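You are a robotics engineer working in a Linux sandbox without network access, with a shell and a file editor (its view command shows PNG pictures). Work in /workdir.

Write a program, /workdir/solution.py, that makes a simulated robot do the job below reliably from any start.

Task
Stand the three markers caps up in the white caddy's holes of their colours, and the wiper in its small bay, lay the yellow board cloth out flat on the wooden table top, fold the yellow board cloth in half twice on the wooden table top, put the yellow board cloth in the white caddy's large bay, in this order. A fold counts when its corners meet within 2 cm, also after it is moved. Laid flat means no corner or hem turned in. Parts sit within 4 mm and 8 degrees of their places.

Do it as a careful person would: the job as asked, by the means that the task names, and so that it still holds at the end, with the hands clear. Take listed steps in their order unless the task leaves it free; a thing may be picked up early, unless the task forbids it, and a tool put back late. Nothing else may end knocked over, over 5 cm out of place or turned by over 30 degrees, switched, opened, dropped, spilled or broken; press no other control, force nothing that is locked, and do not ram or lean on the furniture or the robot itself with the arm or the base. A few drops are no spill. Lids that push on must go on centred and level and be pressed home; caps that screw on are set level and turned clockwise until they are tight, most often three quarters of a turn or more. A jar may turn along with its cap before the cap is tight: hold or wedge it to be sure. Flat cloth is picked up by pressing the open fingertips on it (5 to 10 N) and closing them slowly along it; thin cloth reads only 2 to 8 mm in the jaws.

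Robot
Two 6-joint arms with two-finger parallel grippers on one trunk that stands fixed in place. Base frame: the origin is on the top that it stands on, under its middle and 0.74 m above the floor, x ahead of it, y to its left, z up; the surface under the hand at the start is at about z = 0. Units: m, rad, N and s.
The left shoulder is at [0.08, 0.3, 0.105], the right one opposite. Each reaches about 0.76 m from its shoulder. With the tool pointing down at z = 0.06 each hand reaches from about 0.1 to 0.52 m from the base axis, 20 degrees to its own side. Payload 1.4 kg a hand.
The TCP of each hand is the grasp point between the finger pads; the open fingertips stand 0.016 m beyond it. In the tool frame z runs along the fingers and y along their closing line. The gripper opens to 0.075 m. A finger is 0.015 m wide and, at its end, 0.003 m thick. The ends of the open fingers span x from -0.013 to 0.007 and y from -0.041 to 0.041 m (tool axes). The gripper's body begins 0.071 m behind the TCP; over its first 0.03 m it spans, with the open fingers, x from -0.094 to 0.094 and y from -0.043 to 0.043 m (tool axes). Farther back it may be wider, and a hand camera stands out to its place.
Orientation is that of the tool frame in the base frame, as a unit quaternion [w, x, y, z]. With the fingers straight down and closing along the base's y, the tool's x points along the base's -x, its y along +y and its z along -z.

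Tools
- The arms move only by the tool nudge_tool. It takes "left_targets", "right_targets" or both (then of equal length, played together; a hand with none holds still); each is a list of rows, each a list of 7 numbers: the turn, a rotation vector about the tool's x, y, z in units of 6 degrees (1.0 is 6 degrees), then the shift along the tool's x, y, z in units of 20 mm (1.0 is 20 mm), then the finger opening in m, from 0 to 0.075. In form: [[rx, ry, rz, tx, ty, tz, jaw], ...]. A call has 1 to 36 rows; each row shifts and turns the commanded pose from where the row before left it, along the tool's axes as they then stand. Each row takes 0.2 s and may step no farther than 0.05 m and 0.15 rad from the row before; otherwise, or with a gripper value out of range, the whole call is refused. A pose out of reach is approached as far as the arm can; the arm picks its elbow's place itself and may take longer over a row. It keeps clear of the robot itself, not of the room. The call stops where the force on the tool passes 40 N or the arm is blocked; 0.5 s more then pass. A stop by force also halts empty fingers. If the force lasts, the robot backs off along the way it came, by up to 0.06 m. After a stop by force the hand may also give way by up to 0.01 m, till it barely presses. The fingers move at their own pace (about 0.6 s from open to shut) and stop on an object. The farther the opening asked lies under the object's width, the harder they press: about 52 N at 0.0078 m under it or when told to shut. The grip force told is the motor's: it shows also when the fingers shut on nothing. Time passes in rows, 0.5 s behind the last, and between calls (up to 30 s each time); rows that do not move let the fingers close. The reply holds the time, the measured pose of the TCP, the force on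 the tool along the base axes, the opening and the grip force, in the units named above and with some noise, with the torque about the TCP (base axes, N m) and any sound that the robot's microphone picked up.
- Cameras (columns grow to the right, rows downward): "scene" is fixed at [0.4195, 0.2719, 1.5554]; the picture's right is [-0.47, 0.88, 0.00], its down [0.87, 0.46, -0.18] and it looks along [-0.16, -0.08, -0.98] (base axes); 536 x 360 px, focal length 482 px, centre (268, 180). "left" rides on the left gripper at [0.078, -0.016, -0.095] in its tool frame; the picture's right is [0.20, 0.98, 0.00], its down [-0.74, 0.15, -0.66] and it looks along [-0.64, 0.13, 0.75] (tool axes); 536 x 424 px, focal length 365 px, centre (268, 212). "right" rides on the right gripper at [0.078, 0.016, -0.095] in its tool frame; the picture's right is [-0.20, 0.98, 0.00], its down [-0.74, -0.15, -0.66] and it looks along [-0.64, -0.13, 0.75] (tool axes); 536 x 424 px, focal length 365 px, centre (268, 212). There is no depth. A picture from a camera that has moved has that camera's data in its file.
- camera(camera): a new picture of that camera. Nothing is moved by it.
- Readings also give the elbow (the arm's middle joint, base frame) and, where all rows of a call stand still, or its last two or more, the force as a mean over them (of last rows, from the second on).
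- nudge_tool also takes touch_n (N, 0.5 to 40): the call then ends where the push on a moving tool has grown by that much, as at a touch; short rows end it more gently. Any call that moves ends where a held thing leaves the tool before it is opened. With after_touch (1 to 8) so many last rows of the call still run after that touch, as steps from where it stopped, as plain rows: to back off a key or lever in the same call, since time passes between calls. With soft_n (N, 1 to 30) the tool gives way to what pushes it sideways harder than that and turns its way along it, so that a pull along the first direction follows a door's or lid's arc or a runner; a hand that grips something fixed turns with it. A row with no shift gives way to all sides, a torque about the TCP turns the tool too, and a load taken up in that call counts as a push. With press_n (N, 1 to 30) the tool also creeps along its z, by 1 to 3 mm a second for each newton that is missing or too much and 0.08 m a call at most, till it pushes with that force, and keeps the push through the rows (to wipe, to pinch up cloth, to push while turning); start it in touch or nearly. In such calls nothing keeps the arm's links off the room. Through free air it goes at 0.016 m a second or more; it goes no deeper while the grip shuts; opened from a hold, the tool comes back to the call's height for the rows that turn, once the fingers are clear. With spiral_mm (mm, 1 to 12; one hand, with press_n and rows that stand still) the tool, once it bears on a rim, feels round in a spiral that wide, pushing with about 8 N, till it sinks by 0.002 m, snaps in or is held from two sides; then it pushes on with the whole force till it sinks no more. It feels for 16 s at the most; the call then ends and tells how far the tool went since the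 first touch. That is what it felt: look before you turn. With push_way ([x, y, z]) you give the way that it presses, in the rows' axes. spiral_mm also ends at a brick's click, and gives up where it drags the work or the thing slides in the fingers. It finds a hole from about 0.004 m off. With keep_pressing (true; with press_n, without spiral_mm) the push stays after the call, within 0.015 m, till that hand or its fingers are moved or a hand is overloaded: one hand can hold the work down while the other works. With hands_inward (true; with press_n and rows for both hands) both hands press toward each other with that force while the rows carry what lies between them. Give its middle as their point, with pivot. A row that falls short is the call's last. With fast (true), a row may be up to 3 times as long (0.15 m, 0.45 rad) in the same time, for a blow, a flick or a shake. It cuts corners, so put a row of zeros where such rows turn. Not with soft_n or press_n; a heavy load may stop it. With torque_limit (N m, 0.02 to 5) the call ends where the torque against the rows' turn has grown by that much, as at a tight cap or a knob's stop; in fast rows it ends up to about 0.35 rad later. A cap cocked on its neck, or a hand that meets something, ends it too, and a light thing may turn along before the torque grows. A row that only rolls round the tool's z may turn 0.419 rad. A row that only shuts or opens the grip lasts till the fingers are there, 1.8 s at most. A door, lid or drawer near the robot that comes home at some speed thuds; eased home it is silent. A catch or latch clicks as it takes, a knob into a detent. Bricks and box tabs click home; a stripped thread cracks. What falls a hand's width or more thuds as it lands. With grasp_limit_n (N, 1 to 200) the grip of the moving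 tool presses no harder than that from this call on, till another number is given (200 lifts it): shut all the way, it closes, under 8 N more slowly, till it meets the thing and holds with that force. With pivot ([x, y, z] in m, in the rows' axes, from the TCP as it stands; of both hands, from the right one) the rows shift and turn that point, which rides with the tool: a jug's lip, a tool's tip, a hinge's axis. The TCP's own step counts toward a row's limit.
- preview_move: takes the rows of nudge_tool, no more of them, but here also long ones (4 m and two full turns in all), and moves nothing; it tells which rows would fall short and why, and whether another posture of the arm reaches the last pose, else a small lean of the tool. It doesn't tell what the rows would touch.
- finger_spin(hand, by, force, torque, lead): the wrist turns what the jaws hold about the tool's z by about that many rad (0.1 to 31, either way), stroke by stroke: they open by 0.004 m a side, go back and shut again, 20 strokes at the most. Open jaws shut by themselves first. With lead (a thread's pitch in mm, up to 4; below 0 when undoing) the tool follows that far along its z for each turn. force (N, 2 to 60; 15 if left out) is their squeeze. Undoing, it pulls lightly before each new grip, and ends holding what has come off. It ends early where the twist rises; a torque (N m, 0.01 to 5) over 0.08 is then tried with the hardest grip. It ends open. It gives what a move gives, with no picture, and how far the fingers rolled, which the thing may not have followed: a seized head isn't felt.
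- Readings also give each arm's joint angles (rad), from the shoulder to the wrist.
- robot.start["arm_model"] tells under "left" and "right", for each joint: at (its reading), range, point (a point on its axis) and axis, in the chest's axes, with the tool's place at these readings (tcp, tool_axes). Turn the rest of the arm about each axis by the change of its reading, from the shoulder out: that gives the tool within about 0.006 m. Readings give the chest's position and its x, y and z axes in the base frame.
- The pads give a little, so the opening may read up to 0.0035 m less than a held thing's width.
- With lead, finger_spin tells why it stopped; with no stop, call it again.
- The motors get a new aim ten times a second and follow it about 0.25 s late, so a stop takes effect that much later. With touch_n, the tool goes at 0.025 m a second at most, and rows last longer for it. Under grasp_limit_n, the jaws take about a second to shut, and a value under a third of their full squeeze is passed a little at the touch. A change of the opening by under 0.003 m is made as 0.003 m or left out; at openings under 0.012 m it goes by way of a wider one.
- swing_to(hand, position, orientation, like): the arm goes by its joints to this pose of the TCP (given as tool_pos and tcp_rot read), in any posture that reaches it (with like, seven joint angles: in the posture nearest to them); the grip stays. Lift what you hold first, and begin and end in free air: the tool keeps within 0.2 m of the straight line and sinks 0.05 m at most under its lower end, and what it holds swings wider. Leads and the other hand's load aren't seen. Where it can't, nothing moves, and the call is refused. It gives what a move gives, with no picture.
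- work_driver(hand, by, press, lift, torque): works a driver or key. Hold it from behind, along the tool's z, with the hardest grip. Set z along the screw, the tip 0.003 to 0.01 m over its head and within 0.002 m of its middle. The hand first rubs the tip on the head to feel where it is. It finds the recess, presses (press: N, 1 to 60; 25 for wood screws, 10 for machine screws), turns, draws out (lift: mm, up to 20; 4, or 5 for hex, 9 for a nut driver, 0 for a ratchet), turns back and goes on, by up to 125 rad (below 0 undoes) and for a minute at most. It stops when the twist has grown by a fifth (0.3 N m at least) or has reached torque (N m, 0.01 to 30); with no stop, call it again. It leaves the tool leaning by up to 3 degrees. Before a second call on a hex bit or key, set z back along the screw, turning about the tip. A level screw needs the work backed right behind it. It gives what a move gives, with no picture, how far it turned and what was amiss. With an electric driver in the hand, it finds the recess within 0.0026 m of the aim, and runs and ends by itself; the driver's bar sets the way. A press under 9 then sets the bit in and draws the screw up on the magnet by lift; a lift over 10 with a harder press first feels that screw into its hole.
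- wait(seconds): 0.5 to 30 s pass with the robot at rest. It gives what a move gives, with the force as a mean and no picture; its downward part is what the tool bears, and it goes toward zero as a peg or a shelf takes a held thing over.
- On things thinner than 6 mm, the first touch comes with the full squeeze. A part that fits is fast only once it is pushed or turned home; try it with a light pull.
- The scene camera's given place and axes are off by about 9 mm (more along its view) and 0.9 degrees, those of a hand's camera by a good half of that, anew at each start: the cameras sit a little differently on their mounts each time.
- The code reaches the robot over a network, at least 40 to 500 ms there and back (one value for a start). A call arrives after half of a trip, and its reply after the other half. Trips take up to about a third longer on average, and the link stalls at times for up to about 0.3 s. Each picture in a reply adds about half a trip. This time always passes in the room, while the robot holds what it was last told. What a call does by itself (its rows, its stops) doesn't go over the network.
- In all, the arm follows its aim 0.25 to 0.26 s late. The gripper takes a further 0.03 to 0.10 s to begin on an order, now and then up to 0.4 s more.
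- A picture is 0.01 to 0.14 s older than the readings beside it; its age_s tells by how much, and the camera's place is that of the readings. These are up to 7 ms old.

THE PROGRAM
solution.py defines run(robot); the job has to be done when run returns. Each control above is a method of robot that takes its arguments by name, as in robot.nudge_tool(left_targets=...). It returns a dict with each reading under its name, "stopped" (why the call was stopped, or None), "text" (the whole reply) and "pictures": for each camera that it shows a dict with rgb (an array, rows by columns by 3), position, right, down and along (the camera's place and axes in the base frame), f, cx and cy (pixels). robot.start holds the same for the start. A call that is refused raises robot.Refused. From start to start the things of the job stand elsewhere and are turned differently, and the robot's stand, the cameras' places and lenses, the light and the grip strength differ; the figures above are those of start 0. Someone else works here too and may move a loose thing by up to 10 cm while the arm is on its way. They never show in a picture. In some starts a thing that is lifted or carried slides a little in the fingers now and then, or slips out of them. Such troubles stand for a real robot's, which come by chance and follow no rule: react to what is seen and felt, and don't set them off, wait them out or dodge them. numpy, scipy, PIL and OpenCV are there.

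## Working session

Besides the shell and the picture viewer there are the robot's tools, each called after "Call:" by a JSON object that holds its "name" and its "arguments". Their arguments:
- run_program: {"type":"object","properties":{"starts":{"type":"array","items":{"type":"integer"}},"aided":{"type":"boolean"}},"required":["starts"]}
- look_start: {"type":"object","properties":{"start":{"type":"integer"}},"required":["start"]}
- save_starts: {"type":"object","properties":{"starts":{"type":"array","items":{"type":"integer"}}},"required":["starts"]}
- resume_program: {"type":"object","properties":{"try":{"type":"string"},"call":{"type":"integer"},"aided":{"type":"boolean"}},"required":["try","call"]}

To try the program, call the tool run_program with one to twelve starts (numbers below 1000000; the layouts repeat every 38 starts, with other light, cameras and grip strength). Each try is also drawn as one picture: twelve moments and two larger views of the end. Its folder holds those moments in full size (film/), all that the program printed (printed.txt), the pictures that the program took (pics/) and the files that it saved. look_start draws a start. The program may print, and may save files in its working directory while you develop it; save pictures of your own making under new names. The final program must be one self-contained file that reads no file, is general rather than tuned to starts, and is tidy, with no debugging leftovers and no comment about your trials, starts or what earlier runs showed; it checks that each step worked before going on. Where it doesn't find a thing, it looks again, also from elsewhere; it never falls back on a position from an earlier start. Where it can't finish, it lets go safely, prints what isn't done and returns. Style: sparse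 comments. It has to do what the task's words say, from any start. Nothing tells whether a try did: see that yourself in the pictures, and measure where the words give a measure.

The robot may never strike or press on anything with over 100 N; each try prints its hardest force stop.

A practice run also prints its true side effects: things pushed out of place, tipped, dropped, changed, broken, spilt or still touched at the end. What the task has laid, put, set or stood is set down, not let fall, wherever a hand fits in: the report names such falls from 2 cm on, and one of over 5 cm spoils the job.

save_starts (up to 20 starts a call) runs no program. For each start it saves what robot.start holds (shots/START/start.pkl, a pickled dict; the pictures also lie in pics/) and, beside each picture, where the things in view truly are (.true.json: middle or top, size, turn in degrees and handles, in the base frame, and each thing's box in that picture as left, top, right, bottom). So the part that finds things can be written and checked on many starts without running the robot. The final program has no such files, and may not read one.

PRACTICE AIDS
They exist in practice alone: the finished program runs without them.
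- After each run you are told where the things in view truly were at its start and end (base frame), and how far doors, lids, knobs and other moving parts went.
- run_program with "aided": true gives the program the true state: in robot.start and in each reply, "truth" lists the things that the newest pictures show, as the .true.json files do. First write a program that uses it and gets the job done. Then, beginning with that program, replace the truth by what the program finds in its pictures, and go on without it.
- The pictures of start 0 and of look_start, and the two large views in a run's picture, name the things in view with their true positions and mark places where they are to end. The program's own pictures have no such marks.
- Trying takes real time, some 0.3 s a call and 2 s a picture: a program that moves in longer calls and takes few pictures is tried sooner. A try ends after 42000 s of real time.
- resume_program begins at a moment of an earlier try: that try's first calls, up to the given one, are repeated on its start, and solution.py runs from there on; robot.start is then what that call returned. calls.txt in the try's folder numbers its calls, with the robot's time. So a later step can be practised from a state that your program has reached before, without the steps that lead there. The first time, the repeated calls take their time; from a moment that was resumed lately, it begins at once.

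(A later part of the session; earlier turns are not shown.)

```bash
cd /workdir && cat dev/src/d_things.py dev/src/e_calibration.py dev/src/g_parts.py dev/show.py; ls runs; ls shots/3; cat shots/3/pics/*scene*.true.json | head -80
```

```text
# The caddy's frame: origin under its middle, x from the holes toward the large bay.
CADDY_HALF = np.array([0.1535, 0.097])
RIM_TOP, DECK_TOP, BLOCK_TOP, BAY_FLOOR = 0.0275, 0.0154, 0.05, 0.005
LARGE_BAY = np.array([0.0567, 0.0, BAY_FLOOR])
SMALL_BAY = np.array([-0.0737, 0.0, BAY_FLOOR])
HOLES = np.array([[-0.1314, y, BLOCK_TOP] for y in (-0.06, 0.0, 0.06)])
RING_RADII = (0.0178, 0.0114)
CADDY_SOLIDS = np.array([
    [(-0.0402, -0.097, 0), (0.1535, -0.0932, RIM_TOP)], [(-0.0402, 0.0932, 0), (0.1535, 0.097, RIM_TOP)],
    [(-0.0402, -0.097, 0), (-0.0364, 0.097, RIM_TOP)], [(0.1497, -0.097, 0), (0.1535, 0.097, RIM_TOP)],
    [(-0.1535, -0.097, 0), (-0.1093, 0.097, BLOCK_TOP)], [(-0.1034, -0.097, 0), (-0.0963, 0.097, DECK_TOP)],
    [(-0.1034, -0.097, 0), (-0.0402, -0.0576, DECK_TOP)], [(-0.1034, 0.0576, 0), (-0.0402, 0.097, DECK_TOP)]])

# A marker's frame: origin at its foot, x toward its cap.
MARKER_LENGTH, MARKER_RADIUS, TOP_RADIUS = 0.134, 0.0092, 0.0066
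BAND_FROM, BAND_TO, CAP_FROM, TAPER_FROM = 0.0315, 0.05, 0.088, 0.122
CAP_MIDDLE, BAND_MIDDLE = (CAP_FROM + MARKER_LENGTH) / 2, (BAND_FROM + BAND_TO) / 2

# The wiper's frame: origin under its middle, x along it.
WIPER_HALF = np.array([0.056, 0.021])
WIPER_TOP, FELT_TOP, WIPER_ROUNDING = 0.0286, 0.0046, 0.003

FREE = [0.08] * 3 + [0.03] * 3
ON_TABLE = [0.002, 0.002, 0.2, 0.02, 0.02, 0.001]


def rectangle(x0, x1, y, z):
    corners = [(x0, -y, z), (x1, -y, z), (x1, y, z), (x0, y, z)]
    return list(zip(corners, corners[1:] + corners[:1]))


def ring_edges(eye=None):
    angles = np.arange(20) * np.pi / 10
    return joined(arc(hole, radius, *np.eye(3)[:2], angles) for hole in HOLES for radius in RING_RADII)


def caddy_edges(eye):
    lines = (rectangle(-0.0402, 0.1535, 0.097, RIM_TOP) + rectangle(-0.0364, 0.1497, 0.0932, RIM_TOP)
             + rectangle(-0.1535, -0.1093, 0.097, BLOCK_TOP) + rectangle(-0.0963, -0.0511, 0.0576, DECK_TOP)
             + [rectangle(-0.1034, -0.0402, 0.097, DECK_TOP)[k] for k in (0, 2, 3)])
    points, tangents = joined([segments(lines, 0.008), ring_edges()])
    crossings = (CADDY_SOLIDS[None] + [[3e-4], [-3e-4]] - points[:, None, None]) / (eye - points + 1e-9)[:, None, None]
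    enter, leave = crossings.min(2).max(2), crossings.max(2).min(2)
    seen = ~((enter < leave) & (leave > 0) & (enter < 1)).any(1)
    return points[seen], tangents[seen]


def marker_axes(eye):
    facing = unit(eye * [0, 1, 1])
    return np.array([1.0, 0, 0]), facing, np.cross([1.0, 0, 0], facing)


def marker_edges(eye):
    axis, facing, side = marker_axes(eye)
    grazing = np.arccos(min(MARKER_RADIUS / np.linalg.norm(eye[1:]), 1.0))
    lines = []
    for sign in (-1, 1):
        out = MARKER_RADIUS * (np.cos(grazing) * facing + sign * np.sin(grazing) * side)
        lines.append((axis * 0.006 + out, axis * TAPER_FROM + out))
    near = np.linspace(-0.75, 0.75, 15) * grazing
    circles = [arc(axis * s, MARKER_RADIUS, facing, side, near) for s in (BAND_FROM, BAND_TO, CAP_FROM)]
    circles.append(arc(axis * 0.001, MARKER_RADIUS - 0.0007, facing, side, near))
    top = np.linspace(-1.2, 1.2, 15) + (np.pi if eye[0] > MARKER_LENGTH else 0)
    return joined([segments(lines, 0.005), *circles, arc(axis * MARKER_LENGTH, TOP_RADIUS, facing, side, top)])


def marker_paint(eye):
    """Points on and beside a marker, +1 where it is coloured and -1 where it is not."""
    axis, facing, side = marker_axes(eye)
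    along = np.arange(0.004, MARKER_LENGTH, 0.004)
    painted = np.where(((along > BAND_FROM) & (along < BAND_TO)) | (along > CAP_FROM), 1.0, -1.0)
    parts = [(np.outer(along, axis) + MARKER_RADIUS * (np.cos(a) * facing + np.sin(a) * side), painted) for a in (-0.7, 0, 0.7)]
    cap = np.outer(along[along > CAP_FROM], axis)
    parts += [(cap + sign * side * (MARKER_RADIUS + 0.002), -np.ones(len(cap))) for sign in (-1, 1)]
    beyond = np.pi if eye[0] > MARKER_LENGTH else 0
    for radius, gap, label in ((TOP_RADIUS - 0.002, -0.001, 1), (TOP_RADIUS + 0.002, 0.001, -1)):
        points = arc(axis * (MARKER_LENGTH + gap), radius, facing, side, np.linspace(-1, 1, 9) + beyond)[0]
        parts.append((points, np.full(9, label)))
    return joined(parts)


def wiper_edges(eye):
    """The outline of the wiper's orange shell, a box with rounded edges."""
    middle = np.array([0, 0, (WIPER_TOP + FELT_TOP) / 2])
    half = np.r_[WIPER_HALF, (WIPER_TOP - FELT_TOP) / 2] - WIPER_ROUNDING
    lines = []
    for k, axis in enumerate(np.eye(3)):
        for first in np.eye(3)[(k + 1) % 3] * [[1], [-1]]:
            for second in np.eye(3)[(k + 2) % 3] * [[1], [-1]]:
                centre = middle + (first + second) * half
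                if ((eye - centre) @ first > WIPER_ROUNDING) != ((eye - centre) @ second > WIPER_ROUNDING):
                    out = unit(np.cross(axis, eye - centre))
                    out *= WIPER_ROUNDING * np.sign(out @ (first + second))
                    lines.append((centre + out - axis * half, centre + out + axis * half))
    return segments(lines, 0.003)


def find_rings(view, colour):
    """The middles of the patches of a colour that have a hole and lie on white."""
    white, likeness, found = view.likeness("white"), view.likeness(colour), []
    for blob in view.blobs(colour, BLOCK_TOP, 1e-4, 6e-3):
        middle = view.camera.project(blob.centre)
        spokes = blob.pixels - middle
        around = middle + 1.1 * spokes + 1.5 * spokes / (np.linalg.norm(spokes, axis=1, keepdims=True) + 1e-9)
        hollow = sample(likeness, middle + 0.85 * spokes).mean() - sample(likeness, middle + 0.2 * spokes).mean()
        if not blob.cut and hollow > 0.1 and np.mean(sample(white, around) > 0.4) > 0.25:
            found.append(blob.centre)
    return found


def rough_caddy(view):
    """The caddy's pose and the colours of its holes from its row of three rings, or None."""
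    row, least = None, 0.03
    for trio in product(*([(colour, ring) for ring in find_rings(view, colour)] for colour in COLOURS)):
        for k in range(3):
            a, b, c = trio[k - 1][1], trio[k][1], trio[k - 2][1]
            misfit = 2 * distance((a + c) / 2, b) + 0.7 * abs(distance(a, c) - 0.12)
            if misfit < least:
                row, least = [trio[k - 1], trio[k], trio[k - 2]], misfit
    if row is None:
        return None
    white, options = view.likeness("white") * view.clear, []
    for rings in (row, row[::-1]):
        yaw = bearing(rings[2][1] - rings[0][1]) - np.pi / 2
        pose = flat_frame(*(rings[1][1] - HOLES[1, 0] * heading(yaw))[:2], yaw)
        inside = [(x, y, 0.01) for x in np.linspace(-0.09, 0.12, 12) for y in np.linspace(-0.07, 0.07, 8)]
        options.append((sample(white, view.camera.project(apply(pose, inside))).mean(), pose, [r[0] for r in rings]))
    return max(options, key=lambda option: option[0])[1:]


def caddy_at_rings(view, guess, colours):
    """The guess, moved onto those of its rings that are in sight."""
    pairs = []
    for colour, hole in zip(colours, apply(guess, HOLES)):
        rings = sorted(find_rings(view, colour), key=lambda ring: distance(ring, hole))
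        if rings and distance(rings[0], hole) < 0.13:
            pairs.append((hole, rings[0]))
    if not pairs:
        return guess
    holes, rings = np.transpose(pairs, (1, 0, 2))
    turn = bearing(rings[-1] - rings[0]) - bearing(holes[-1] - holes[0])
    return frame(at_height(rings.mean(0), 0), rot(turn * UP)) @ shifted(guess, -at_height(holes.mean(0), 0))


def fit_caddy(view, guess, search=False):
    """The caddy as this view sees it. With search, the guess is only good at the rings."""
    sights = [(view, view.camera)]
    if not search:
        return Fit(sights, caddy_edges, guess, FREE, [(None, r) for r in (8, 5, 3, 2)], view.camera.pose)
    pivot = guess @ frame(HOLES[1], np.eye(3))
    rings = Fit(sights, ring_edges, guess, FREE, [(None, r) for r in (8, 6, 4, 3, 2)], pivot).pose
    pivot = rings @ frame(HOLES[1], np.eye(3))
    starts = [pivot @ twist([0, tilt, 0, 0, 0, 0]) @ inverse(pivot) @ rings for tilt in rad([0, -1.5, 1.5, -3, 3])]
    return max((fit_caddy(view, start) for start in starts), key=lambda fit: fit.count)


def rough_marker(view, colour, caddy=None):
    """A lying marker's pose from its cap and its band, or None."""
    blobs = [b for b in view.blobs(colour, MARKER_RADIUS, 8e-5, 3e-3) if caddy is None or not on_holes(caddy, b.centre)]
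    white, camera = view.likeness("white"), view.camera
    best, least = None, 0.02
    for cap in blobs:
        for band in blobs:
            misfit = abs(distance(cap.centre, band.centre) - (CAP_MIDDLE - BAND_MIDDLE))
            if cap.area > 1.25 * band.area and cap.area > 3e-4 and not cap.cut and misfit < least:
                between = band.centre + np.outer([0.3, 0.4, 0.5], cap.centre - band.centre)
                if sample(white, camera.project(between)).mean() > 0.4:
                    best, least = (cap, band), misfit
    if best is None:
        return None
    yaw = bearing(best[0].centre - best[1].centre)
    foot = (best[0].centre + best[1].centre - heading(yaw) * (CAP_MIDDLE + BAND_MIDDLE)) / 2
    return flat_frame(foot[0], foot[1], yaw, MARKER_RADIUS)


def on_holes(caddy, point):
    x, y, _ = apply(inverse(caddy), point)
    return abs(x - HOLES[0, 0]) < 0.035 and abs(y) < 0.11


def fit_marker(sights, colour, guess, spread):
    stages = [(colour, 8), (colour, 5), (None, 4), (None, 2), (None, 2)]
    return Fit(sights, marker_edges, guess, spread, stages, guess @ frame([0.09, 0, 0], np.eye(3)))


def held_marker(view, colour, guess):
    """The fit, in the tool's frame, of the marker between the jaws; it may have slid or turned there."""
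    camera = view.tool_camera

    def fit(pose):
        return Fit([(view, camera)], marker_edges, pose, [1e-4, 0.04, 0.01, 0.004, 0.002, 0.003],
                   [(None, r) for r in (6, 4, 2, 2)], pose @ frame([0.1, 0, 0], np.eye(3)))

    fits = [fit(guess)]
    if fits[0].share < 0.8:
        likeness = (view.likeness(colour) - 0.4) * view.clear
        points, labels = marker_paint(apply(inverse(guess), camera.position))
        shifts = np.array([(x, 0, z) for x in np.arange(-0.024, 0.025, 0.002) for z in np.arange(-0.008, 0.009, 0.002)])
        for angle in rad(np.arange(-30, 31, 3)):
            turned = twist([0, angle, 0, 0, 0, 0]) @ guess
            scores = sample(likeness, camera.project(apply(turned, points) + shifts[:, None])) @ labels
            fits.append(fit(shifted(turned, shifts[scores.argmax()])))
    return max(fits, key=lambda fit: fit.share * min(fit.count, 35))


def rough_wiper(view):
    blobs = [b for b in view.blobs("orange", 0.022, 2e-3, 0.014) if not b.cut or b.area > 4.5e-3]
    if not blobs:
        return None
    blob = max(blobs, key=lambda b: b.area)
    return flat_frame(*blob.centre[:2], blob.axis)


def fit_wiper(sights, guess, spread, reach=16):
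    stages = [("orange", r) for r in (reach, 10, 6, 3)] + [(None, 2), (None, 2)]
    return Fit(sights, wiper_edges, guess, spread, stages)


def unpack(pose):
    return np.r_[rotvec(pose[:3, :3]), pose[:3, 3]]


class Calibration:
    """Fits the arms' joint offsets and camera mounts, and the caddy's pose, to views of it and of the open fingers."""

    ARM_SPREAD = [0.03] * 6 + [0.009] * 3 + [0.005] * 3
    SPREAD = np.array(2 * ARM_SPREAD + [0.002, 0.002, 0.3, 0.1, 0.1, 0.002])
    NOISE = np.diag(np.r_[[rad(0.15)] * 3, [0.001] * 3] ** 2)

    def __init__(self, arms, caddy):
        self.arms, self.guess, self.caddy = arms, caddy, caddy
        self.state = np.zeros(len(self.SPREAD))
        self.sightings, self.rings, self.tips = [], [], {}
        self.backdrops = {arm: [] for arm in arms}

    def add_edges(self, view, search=False):
        fit = fit_caddy(view, self.caddy, search)
        if fit.share > 0.62:
            whiten = np.linalg.cholesky(np.linalg.inv(fit.covariance + self.NOISE)).T
            self.sightings.append((view, inverse(view.camera.pose) @ fit.pose, whiten))

    def add_rings(self, view, colours):
        for colour, hole in zip(colours, HOLES):
            expected = view.camera.project(apply(self.caddy, hole))
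            pixels = sorted(map(view.camera.project, find_rings(view, colour)), key=lambda pixel: distance(pixel, expected))
            if pixels and distance(pixels[0], expected) < 130:
                self.rings.append((view, hole, pixels[0]))

    def add_fingers(self, view):
        """Only the fingers stay dark in all pictures."""
        self.backdrops[view.arm].append(view.grey.max(2))
        brightness = np.float32(np.percentile(self.backdrops[view.arm], 80, axis=0))
        for sign in (-1, 1):
            point = finger_points(FINGERTIP, view.width, sign)
            pixel = find_fingertip(brightness, Camera(view.arm.given_mount, view.picture).project(point))
            if pixel is not None:
                self.tips[view.arm, sign] = view, point, pixel

    def split(self, state):
        values = state * self.SPREAD
        arms = {arm: (part[:6], arm.given_mount @ twist(part[6:])) for arm, part in zip(self.arms, values[:24].reshape(2, 12))}
        return arms, self.guess @ twist(values[24:])

    def misses(self, state):
        arms, caddy = self.split(state)
        eyes = {view: inverse(caddy) @ view.arm.correction(view.joints, arms[view.arm][0]) @ view.read_pose @ arms[view.arm][1]
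                for view in {entry[0] for entry in self.sightings + self.rings}}
        edges = [whiten @ unpack(seen @ eyes[view]) for view, seen, whiten in self.sightings]
        rings = [(Camera(eyes[view], view.picture).project(hole) - pixel) / 2 for view, hole, pixel in self.rings]
        tips = [Camera(arms[view.arm][1], view.picture).project(point) - pixel for view, point, pixel in self.tips.values()]
        return np.concatenate([*edges, *rings, *tips, state])

    def solve(self):
        """Updates the arms and returns each view's misfit, in units of its noise."""
        result = least_squares(self.misses, self.state, loss="soft_l1", f_scale=2.0, ftol=1e-3, max_nfev=20)
        self.state = result.x
        arms, self.caddy = self.split(self.state)
        for arm in self.arms:
            arm.offsets, arm.mount = arms[arm]
        return np.sqrt(np.mean(result.fun[:6 * len(self.sightings)].reshape(-1, 6) ** 2, 1))


MARKER_GRIP, MARKER_LEAN, WIPER_LEAN = 0.097, rad(20), rad(14)
SIDEWAYS = np.array([-0.7, 0.5, 1.5, 1.0, 0.4, 1.3])


def marker_grasp(marker, height=0.0):
    return pointing(at_height(apply(marker, [MARKER_GRIP, 0, 0]), 0.0185 + height), bearing(-marker[:3, 0]), MARKER_LEAN)


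def upright(foot, held, yaw):
    """The tool pose, pointing along yaw, that stands the held marker on this spot."""
    axes = pointing(foot, yaw + np.pi, MARKER_LEAN - np.pi / 2)[:3, :3]
    tilt = np.cross(axes @ held[:3, 0], UP)
    axes = rot(unit(tilt) * np.arcsin(np.linalg.norm(tilt))) @ axes
    return frame(foot - axes @ held[:3, 3], axes)


def wiper_grasp(wiper, height=0.0):
    return pointing(at_height(apply(wiper, [-0.01, 0, 0]), 0.03 + height), bearing(wiper[:3, 0]), WIPER_LEAN)


class Parts:
    """Puts the markers and the wiper into the caddy with the left hand."""

    def __init__(self, bench):
        self.bench, self.body, self.arm = bench, bench.body, bench.left

    def lower(self, goal, force=6):
        """Goes to the goal unless something is in the way; tells how far above it the tool stopped."""
        self.body.go(self.arm, goal, speed=0.04, touch_n=force)
        return self.arm.position[2] - goal[2, 3]

    def release(self, jaw):
        self.body.grip({self.arm: jaw})
        self.arm.load = np.zeros((0, 3))

    def pick_marker(self, colour):
        """Returns the marker's pose in the hand, or None."""
        bench, arm = self.bench, self.arm
        marker = bench.search(f"{colour} marker", lambda view: rough_marker(view, colour, bench.caddy))
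        arm.jaw = JAW_OPEN
        view = bench.look_over(arm, apply(marker, [MARKER_LENGTH / 2, 0, 0]))
        marker = rough_marker(view, colour, bench.caddy)
        if marker is None:
            return None
        marker = fit_marker([(view, view.camera)], colour, marker, ON_TABLE).pose
        arm.jaw = 0.036
        self.body.go(arm, marker_grasp(marker, 0.07), marker_grasp(marker, 0.028))
        view = bench.look(arm)
        fit = fit_marker([(view, view.camera)], colour, marker, [0.002, 0.02, 0.1, 0.01, 0.01, 0.002])
        if fit.share < 0.6:
            return None
        marker = fit.pose
        self.body.settle(arm, marker_grasp(marker, 0.02), 0.002, 2)
        if self.lower(marker_grasp(marker)) > 0.005:
            return None
        self.body.grip({arm: 0.0})
        if abs(arm.width - 0.018) > 0.004:
            self.release(0.036)
            return None
        held = inverse(arm.pose) @ marker
        axis = unit(held[:3, 0] * [1, 0, 1])
        arm.load = held[None, :3, 3]
        return frame(held[:3, 3] * [1, 0, 1], np.c_[axis, [0, 1, 0], np.cross(axis, [0, 1, 0])])

    def hole_approach(self, hole, held):
        """The way to point, and the joint readings over the hole, that leave the wrist the most room."""
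        arm, options = self.arm, []
        square = bearing(self.bench.caddy[:3, 0])
        seed = SIDEWAYS + np.eye(6)[0] * bearing(hole - arm.base) * arm.axes[0, 2]
        for turn in rad(np.arange(-24, 49, 4)):
            ends = [arm.solve(upright(at_height(hole, z), held, square + turn), seed) for z in (0.11, 0.0, BLOCK_TOP + 0.025)]
            if all(joints is not None for joints in ends):
                room = min(np.minimum(ends - arm.limits[:, 0], arm.limits[:, 1] - ends).min(), 0.4)
                options.append((room - 0.4 * abs(turn), square + turn, ends[-1]))
        if not options:
            raise Failed("a hole is out of reach")
        return max(options, key=lambda option: option[0])[1:]

    def insert_marker(self, colour, held):
        bench, arm = self.bench, self.arm
        hole = HOLES[bench.hole_colours.index(colour)]
        yaw, joints = self.hole_approach(apply(bench.caddy, hole), held)
        self.body.travel({arm: joints})
        for _ in range(8):
            view = bench.look(arm)
            fit, caddy = held_marker(view, colour, held), bench.caddy_in(view)
            if arm.width < 0.012 or caddy is None:
                return False
            held, mouth = fit.pose, apply(caddy, hole)
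            arm.load = held[None, :3, 3]
            goal = upright(mouth + UP * 0.007, held, yaw)
            if self.body.miss(arm, goal) > 0.0017 or abs(arm.position[2] - goal[2, 3]) > 0.005:
                self.body.settle(arm, goal)
            elif self.lower(shifted(goal, -UP * (BLOCK_TOP + 0.005)), 5) > 0.012:
                self.body.go(arm, shifted(goal, UP * 0.008), speed=0.06)
            else:
                self.release(0.046)
                self.body.posts.append(at_height(mouth, MARKER_LENGTH + BAY_FLOOR))
                self.body.go(arm, shifted(arm.pose, UP * 0.07))
                return True
        return False

    def stand_marker(self, colour):
        for _ in range(5):
            held = self.pick_marker(colour)
            if held is not None and self.insert_marker(colour, held):
                return
            self.bench.views = self.bench.views[:1]
        raise Failed(f"the {colour} marker could not be stood in its hole")

    def pick_wiper(self):
        bench, arm = self.bench, self.arm
        wiper = bench.search("wiper", rough_wiper)
        arm.jaw = JAW_OPEN
        out = bearing(wiper[:3, 3] - arm.base)
        view = bench.look_over(arm, wiper[:3, 3], out + wrap(bearing(wiper[:3, 0]) - out, np.pi))
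        wiper = rough_wiper(view)
        if wiper is None:
            return None
        wiper = fit_wiper([(view, view.camera)], wiper, ON_TABLE).pose
        wiper = flat_frame(*wiper[:2, 3], out + wrap(bearing(wiper[:3, 0]) - out, np.pi))
        arm.jaw = 0.057
        self.body.go(arm, wiper_grasp(wiper, 0.03))
        view = bench.look(arm)
        fit = fit_wiper([(view, view.camera)], wiper, ON_TABLE, 12)
        if fit.share < 0.6:
            return None
        wiper = fit.pose
        self.body.settle(arm, wiper_grasp(wiper, 0.022), 0.002, 2)
        if self.lower(wiper_grasp(wiper)) > 0.005:
            return None
        self.body.grip({arm: 0.0})
        if abs(arm.width - 0.04) > 0.005:
            self.release(0.057)
            return None
        held = inverse(arm.pose) @ wiper
        arm.load = apply(held, [[-WIPER_HALF[0], 0, 0], [WIPER_HALF[0], 0, 0]])
        return frame(held[:3, 3] * [1, 0, 1], pointing(UP, 0, WIPER_LEAN)[:3, :3].T)

    def seat_wiper(self, held):
        bench, arm = self.bench, self.arm
        out = bearing(apply(bench.caddy, SMALL_BAY) - arm.base) - bearing(bench.caddy[:3, 0])
        seat = flat_frame(*SMALL_BAY[:2], np.sign(wrap(out)) * np.pi / 2, BAY_FLOOR)

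        def over(caddy, height, aside=0.0):
            return caddy @ shifted(seat, [aside, 0, height]) @ inverse(held)

        self.body.travel({arm: arm.within_reach(over(bench.caddy, 0.045, 0.05))})
        self.body.go(arm, over(bench.caddy, 0.032, 0.006), speed=0.1)
        for _ in range(8):
            view = bench.look(arm)
            fit = fit_wiper([(view, view.tool_camera)], held, [0.01, 0.08, 0.01, 0.008, 0.002, 0.004], 12)
            caddy = bench.caddy_in(view, 0.5)
            if arm.width < 0.03 or caddy is None:
                return False
            held = fit.pose
            goal = over(caddy, 0.017)
            if self.body.miss(arm, goal) > 0.0013 or abs(arm.position[2] - goal[2, 3]) > 0.005:
                self.body.settle(arm, goal)
            elif self.lower(over(caddy, -0.003)) > 0.008:
                self.body.go(arm, shifted(goal, UP * 0.008), speed=0.06)
            else:
                self.release(arm.width + 0.009)
                self.body.go(arm, shifted(arm.pose, UP * 0.03), arm.within_reach(shifted(arm.pose, UP * 0.04 + 0.05 * caddy[:3, 0])))
                return True
        return False

    def stow_wiper(self):
        for _ in range(5):
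            held = self.pick_wiper()
            if held is not None and self.seat_wiper(held):
                return
            self.bench.views = self.bench.views[:1]
        raise Failed("the wiper could not be put in its bay")
# usage: show.py run scale n1 n2 ...   (call numbers of pictures; overlays the last fit of each model)
import sys,pickle; sys.path.insert(0,'dev'); import lib; from lib import *; from ov import tile
def load(run): return {v['n']:v for v in pickle.load(open(f'runs/{run}/views.pkl','rb'))}
def mkview(run,v,arms={}):
    if v['side'] is None: return View(v['picture'],None,v['cast'])
    A=Arm(v['side'],pickle.load(open(f'runs/{run}/start.pkl','rb'))); A.read(v['reply']); A.offsets=v['offsets']; A.mount=v['mount']
    return View(v['picture'],A,v['cast'])
def draw(v,scale,fits=None):
    rgb=v['picture']['rgb']; g=min(2.0,200/np.percentile(rgb,98))
    im=cv2.resize(np.clip(rgb*g,0,255).astype(np.uint8),None,fx=scale,fy=scale,interpolation=cv2.INTER_CUBIC if scale>1 else cv2.INTER_AREA)
    for name,cp,pose,share in {f[0]:f for f in (v['fits'] if fits is None else fits)}.values():
        cam=Camera(cp,v['picture'])
        for p in cam.project(apply(pose,getattr(lib,name)(apply(inverse(pose),cam.position))[0])):
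            cv2.circle(im,tuple(np.round((p+0.5)*scale-0.5).astype(int).tolist()),1,(255,0,255),-1)
    cv2.putText(im,str(v['n']),(4,16),0,0.5,(255,255,255),1); return im
if __name__=='__main__':
    V=load(sys.argv[1]); tile([draw(V[int(n)],float(sys.argv[2])) for n in sys.argv[3:]],width=1620)
003_start3
004_start0
005_start1
005_start3
005_start4
006_start3
007_start3
008_start3
009_start3
010_start3
011_start3
012_start3
013_start3
014_start3
pics
start.pkl
{"time_s": 0.0, "things": [{"name": "red board marker", "centre": [0.311, 0.286, 0.01], "size": [0.021, 0.02, 0.134], "yaw": 88.0, "tilt": 90, "foot_top_z": [-0.002, 0.023], "box": [236, 201, 268, 207]}, {"name": "green board marker", "centre": [0.401, 0.379, 0.01], "size": [0.021, 0.02, 0.134], "yaw": 79.0, "tilt": 90, "foot_top_z": [-0.002, 0.023], "box": [214, 221, 246, 232]}, {"name": "blue board marker", "centre": [0.386, 0.459, 0.01], "size": [0.021, 0.02, 0.134], "yaw": 90.0, "tilt": 90, "foot_top_z": [-0.002, 0.023], "box": [216, 243, 250, 249]}, {"name": "orange board wiper", "centre": [0.406, 0.526, 0.015], "size": [0.112, 0.042, 0.029], "yaw": -180.0, "tilt": 0, "foot_top_z": [0.0, 0.029], "box": [213, 257, 242, 270]}, {"name": "yellow board cloth", "centre": [0.189, 0.436, 0.018], "corners": [[0.305, 0.396, 0.011], [0.214, 0.521, 0.015], [0.083, 0.466, 0.002], [0.118, 0.358, 0.002]], "top_z": 0.054, "own_corners": [[0.189, 0.353, 0.001], [0.083, 0.466, 0.002], [0.147, 0.486, 0.019], [0.291, 0.414, 0.001]], "lies_open": 0.29, "box": [253, 219, 296, 261]}, {"name": "wooden table top", "top": [0.151, 0.035, 0.0], "size": [1.53, 0.678], "yaw": 90.0}, {"name": "white caddy's large bay", "top": [0.36, 0.665, 0.005], "size": [0.186, 0.186], "yaw": 90.0}, {"name": "white caddy", "centre": [0.303, 0.665, 0.025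], "size": [0.194, 0.307, 0.05], "yaw": 90.0, "tilt": 0, "foot_top_z": [0.0, 0.05], "box": [211, 274, 297, 332]}, {"name": "blue t-shirt", "centre": [0.267, -0.162, 0.025], "corners": [[0.357, -0.082, 0.012], [0.256, -0.051, 0.016], [0.162, -0.268, 0.004], [0.29, -0.286, 0.017]], "top_z": 0.084, "own_corners": [[0.353, -0.161, 0.002], [0.269, -0.129, 0.014], [0.29, -0.261, 0.001], [0.283, -0.088, 0.001]], "lies_open": 0.19, "neck": [0.201, -0.249, 0.003], "box": [242, 90, 282, 136]}, {"name": "folded blue t-shirt", "centre": [0.315, -0.532, 0.031], "size": [0.215, 0.244, 0.021], "yaw": 91.0, "tilt": 0, "foot_top_z": [0.021, 0.041], "box": [229, 36, 274, 68]}, {"name": "folded blue t-shirt", "centre": [0.307, -0.537, 0.01], "size": [0.215, 0.244, 0.021], "yaw": 89.0, "tilt": 0, "foot_top_z": [-0.002, 0.022], "box": [233, 49, 275, 70]}]}
```

View /workdir/start0/pics/000_scene.png

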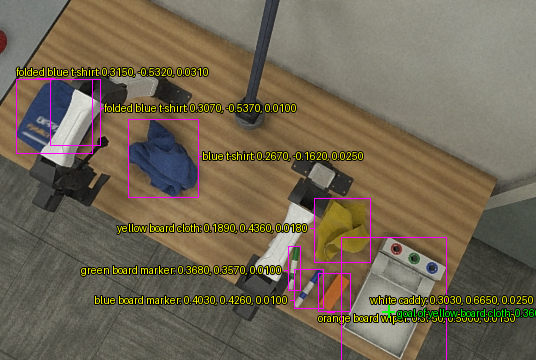

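```bash
cd /workdir && cat runs/012_start3/log.txt | cut -c1-260; ls runs/012_start3 runs/012_start3/film runs/012_start3/pics; cat dev/ov.py; cat dev/exp_p.py
```

```text
1 t216.1 {'seconds': 0.5}  
108 t218.2 l5 [166.4 422.7 126.5] w75.0 f[2.7 1.5 1.4]   
109 camera left
110 camera scene
  TRUTH  {'centre': [0.189, 0.436, 0.018], 'top_z': 0.054, 'own_corners': [[0.189, 0.353, 0.001], [0.083, 0.466, 0.002], [0.147, 0.486, 0.019], [0.291, 0.414, 0.001]], 'lies_open': 0.29}
111 t223.9 l17 [287.8 467.7 207.3] w75.0 f[-0.6  0.7  0.2]   
112 camera left
113 t226.7 l6 [308.5 333.7 242.6] w75.0 f[ 0.   3.2 -1.9]   
114 camera left
115 t231.5 l16 [276.  419.9  64.4] w40.0 f[0.2 0.  0.9]   
116 camera left
117 t235.5 l9 [269.3 418.2  18. ] w40.0 f[-0.5 -0.4  0.2] {'touch_n': 6} stopped in row 9 (left hand): the force on the tool changed by as much as was asked; the commanded pose now lies on the row's line, as far along as the tool got 
118 camera left
119 t243.5 l8 [269.4 419.1  16.6] w2.6 f[ 0.04 -0.57  7.85] {'press_n': 6}  
120 camera left
121 t245.7 l3 [271.5 416.4  47. ] w2.6 f[-0.3  0.4 -0.8]   
122 camera left
123 camera scene
  TRUTH  {'centre': [0.195, 0.434, 0.02], 'top_z': 0.07, 'own_corners': [[0.19, 0.341, 0.001], [0.083, 0.467, 0.002], [0.153, 0.487, 0.02], [0.306, 0.413, 0.025]], 'lies_open': 0.29}
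124 t249.5 l8 [330.  300.4 200.4] w2.6 f[ 0.4  0.6 -1.5]   
125 camera left
126 camera scene
  TRUTH  {'centre': [0.286, 0.324, 0.079], 'top_z': 0.216, 'own_corners': [[0.216, 0.219, 0.001], [0.22, 0.437, 0.002], [0.242, 0.327, 0.093], [0.368, 0.304, 0.197]], 'lies_open': 0.3}
127 t252.8 l5 [327.9 300.7 298.1] w2.6 f[-0.7  0.4 -4.3]   
128 camera left
129 camera scene
  TRUTH  {'centre': [0.327, 0.298, 0.155], 'top_z': 0.321, 'own_corners': [[0.338, 0.239, 0.034], [0.286, 0.297, 0.001], [0.273, 0.272, 0.167], [0.364, 0.3, 0.31]], 'lies_open': 0.11}
130 t256.3 l6 [328.  302.3 422.8] w2.6 f[-0.5  0.  -4.3]   
131 camera left
132 camera scene
  TRUTH  {'centre': [0.333, 0.301, 0.282], 'top_z': 0.453, 'own_corners': [[0.335, 0.25, 0.164], [0.307, 0.278, 0.106], [0.27, 0.277, 0.285], [0.357, 0.299, 0.443]], 'lies_open': 0.1}
runs/012_start3:
calls.txt
film
film.png
log.txt
pics
printed.txt
solution.py
start.pkl
state.pkl
views.pkl

runs/012_start3/film:
00_148s.png
01_158s.png
02_177s.png
03_188s.png
04_199s.png
05_210s.png
06_231s.png
07_244s.png
08_247s.png
09_251s.png
10_257s.png
11_258s.png

runs/012_start3/pics:
133_left.json
133_left.png
136_left.json
136_left.png
137_scene.json
137_scene.png
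139_left.json
139_left.png
141_left.json
141_left.png
144_left.json
144_left.png
146_left.json
146_left.png
148_left.json
148_left.png
151_left.json
151_left.png
152_scene.json
152_scene.png
154_left.json
154_left.png
155_scene.json
155_scene.png
157_left.json
157_left.png
158_scene.json
158_scene.png
160_left.json
160_left.png
161_scene.json
161_scene.png
import numpy as np, cv2
from PIL import Image
def overlay(view,cam,items,scale=2,box=None,gain=1.4):
    from lib import apply, inverse
    im=cv2.resize(np.clip(view.picture['rgb']*gain,0,255).astype(np.uint8),None,fx=scale,fy=scale,interpolation=cv2.INTER_CUBIC)
    U=[]
    for model,pose in items:
        u=cam.project(apply(pose,model(apply(inverse(pose),cam.position))[0])); U.append(u)
        for p in u: cv2.circle(im,tuple(np.round((p+0.5)*scale-0.5).astype(int).tolist()),1,(255,0,255),-1)
    if box=='auto':
        U=np.concatenate(U); a=np.maximum(U.min(0)-12,0); b=U.max(0)+12; box=(*a,*b)
    if box is not None: b=(np.array(box)*scale).astype(int); im=im[b[1]:b[3],b[0]:b[2]]
    return im
def tile(ims,out='view/a.png',width=1500):
    x=y=h=0; P=[]
    for im in ims:
        if x+im.shape[1]>width and x>0: x=0;y+=h;h=0
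        P.append((x,y)); x+=im.shape[1]+2; h=max(h,im.shape[0]+2)
    W=Image.new('RGB',(max(p[0]+i.shape[1] for p,i in zip(P,ims)),y+h))
    for p,im in zip(P,ims): W.paste(Image.fromarray(im),p)
    W.save(out)
@guarded
def run(robot):
    bench = restore3(robot); body = bench.body; L, R = bench.left, bench.right
    def limit(arm, poses):
        path = [arm.read_pose] + poses
        rows = [[*map(float, rotvec(s[:3,:3]) / rad(6)), *map(float, s[:3,3] / .02), 0.03] for s in [inverse(a) @ b for a, b in zip(path, path[1:])]]
        t = robot.preview_move(**{arm.side + '_targets': rows})['text']
        import re; m = re.search(r'\(row (\d+): ([^;]*)', t)
        return ('ok',) if m is None else (poses[int(m[1]) - 1][:3, 3].round(3).tolist(), m[2][14:])
    for z in (0.02, 0.06):
      for y in (0.3, 0.25):
        for yaw, lean, side in ((0,0,0),(0,-15,0),(0,-30,0),(-45,0,0),(45,0,0),(-45,0,-20),(45,0,-20),(-90,0,0),(90,0,0),(-90,0,-20),(90,0,-20)):
            P = lambda x: frame([x, y, z], rot([0, -rad(side), 0]) @ pointing(UP, rad(yaw), rad(lean))[:3, :3])
            log(z, y, yaw, lean, side, *limit(L, [P(x) for x in np.arange(0.26, 0.1, -0.01)]))
    for yaw in (0, 45, 90):
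        log('R', yaw, *limit(R, [pointing([0.3,-0.1,0.12], 0.5)] + [pointing([x, 0.03, 0.02], rad(yaw)) for x in np.arange(0.26, 0.03, -0.01)]))
```

```bash
cd /workdir && python3 dev/show.py 012_start3 0.75 109 110 112 114 116 120 122 125 126 128 129 131 132
```

```text
(no output)
```

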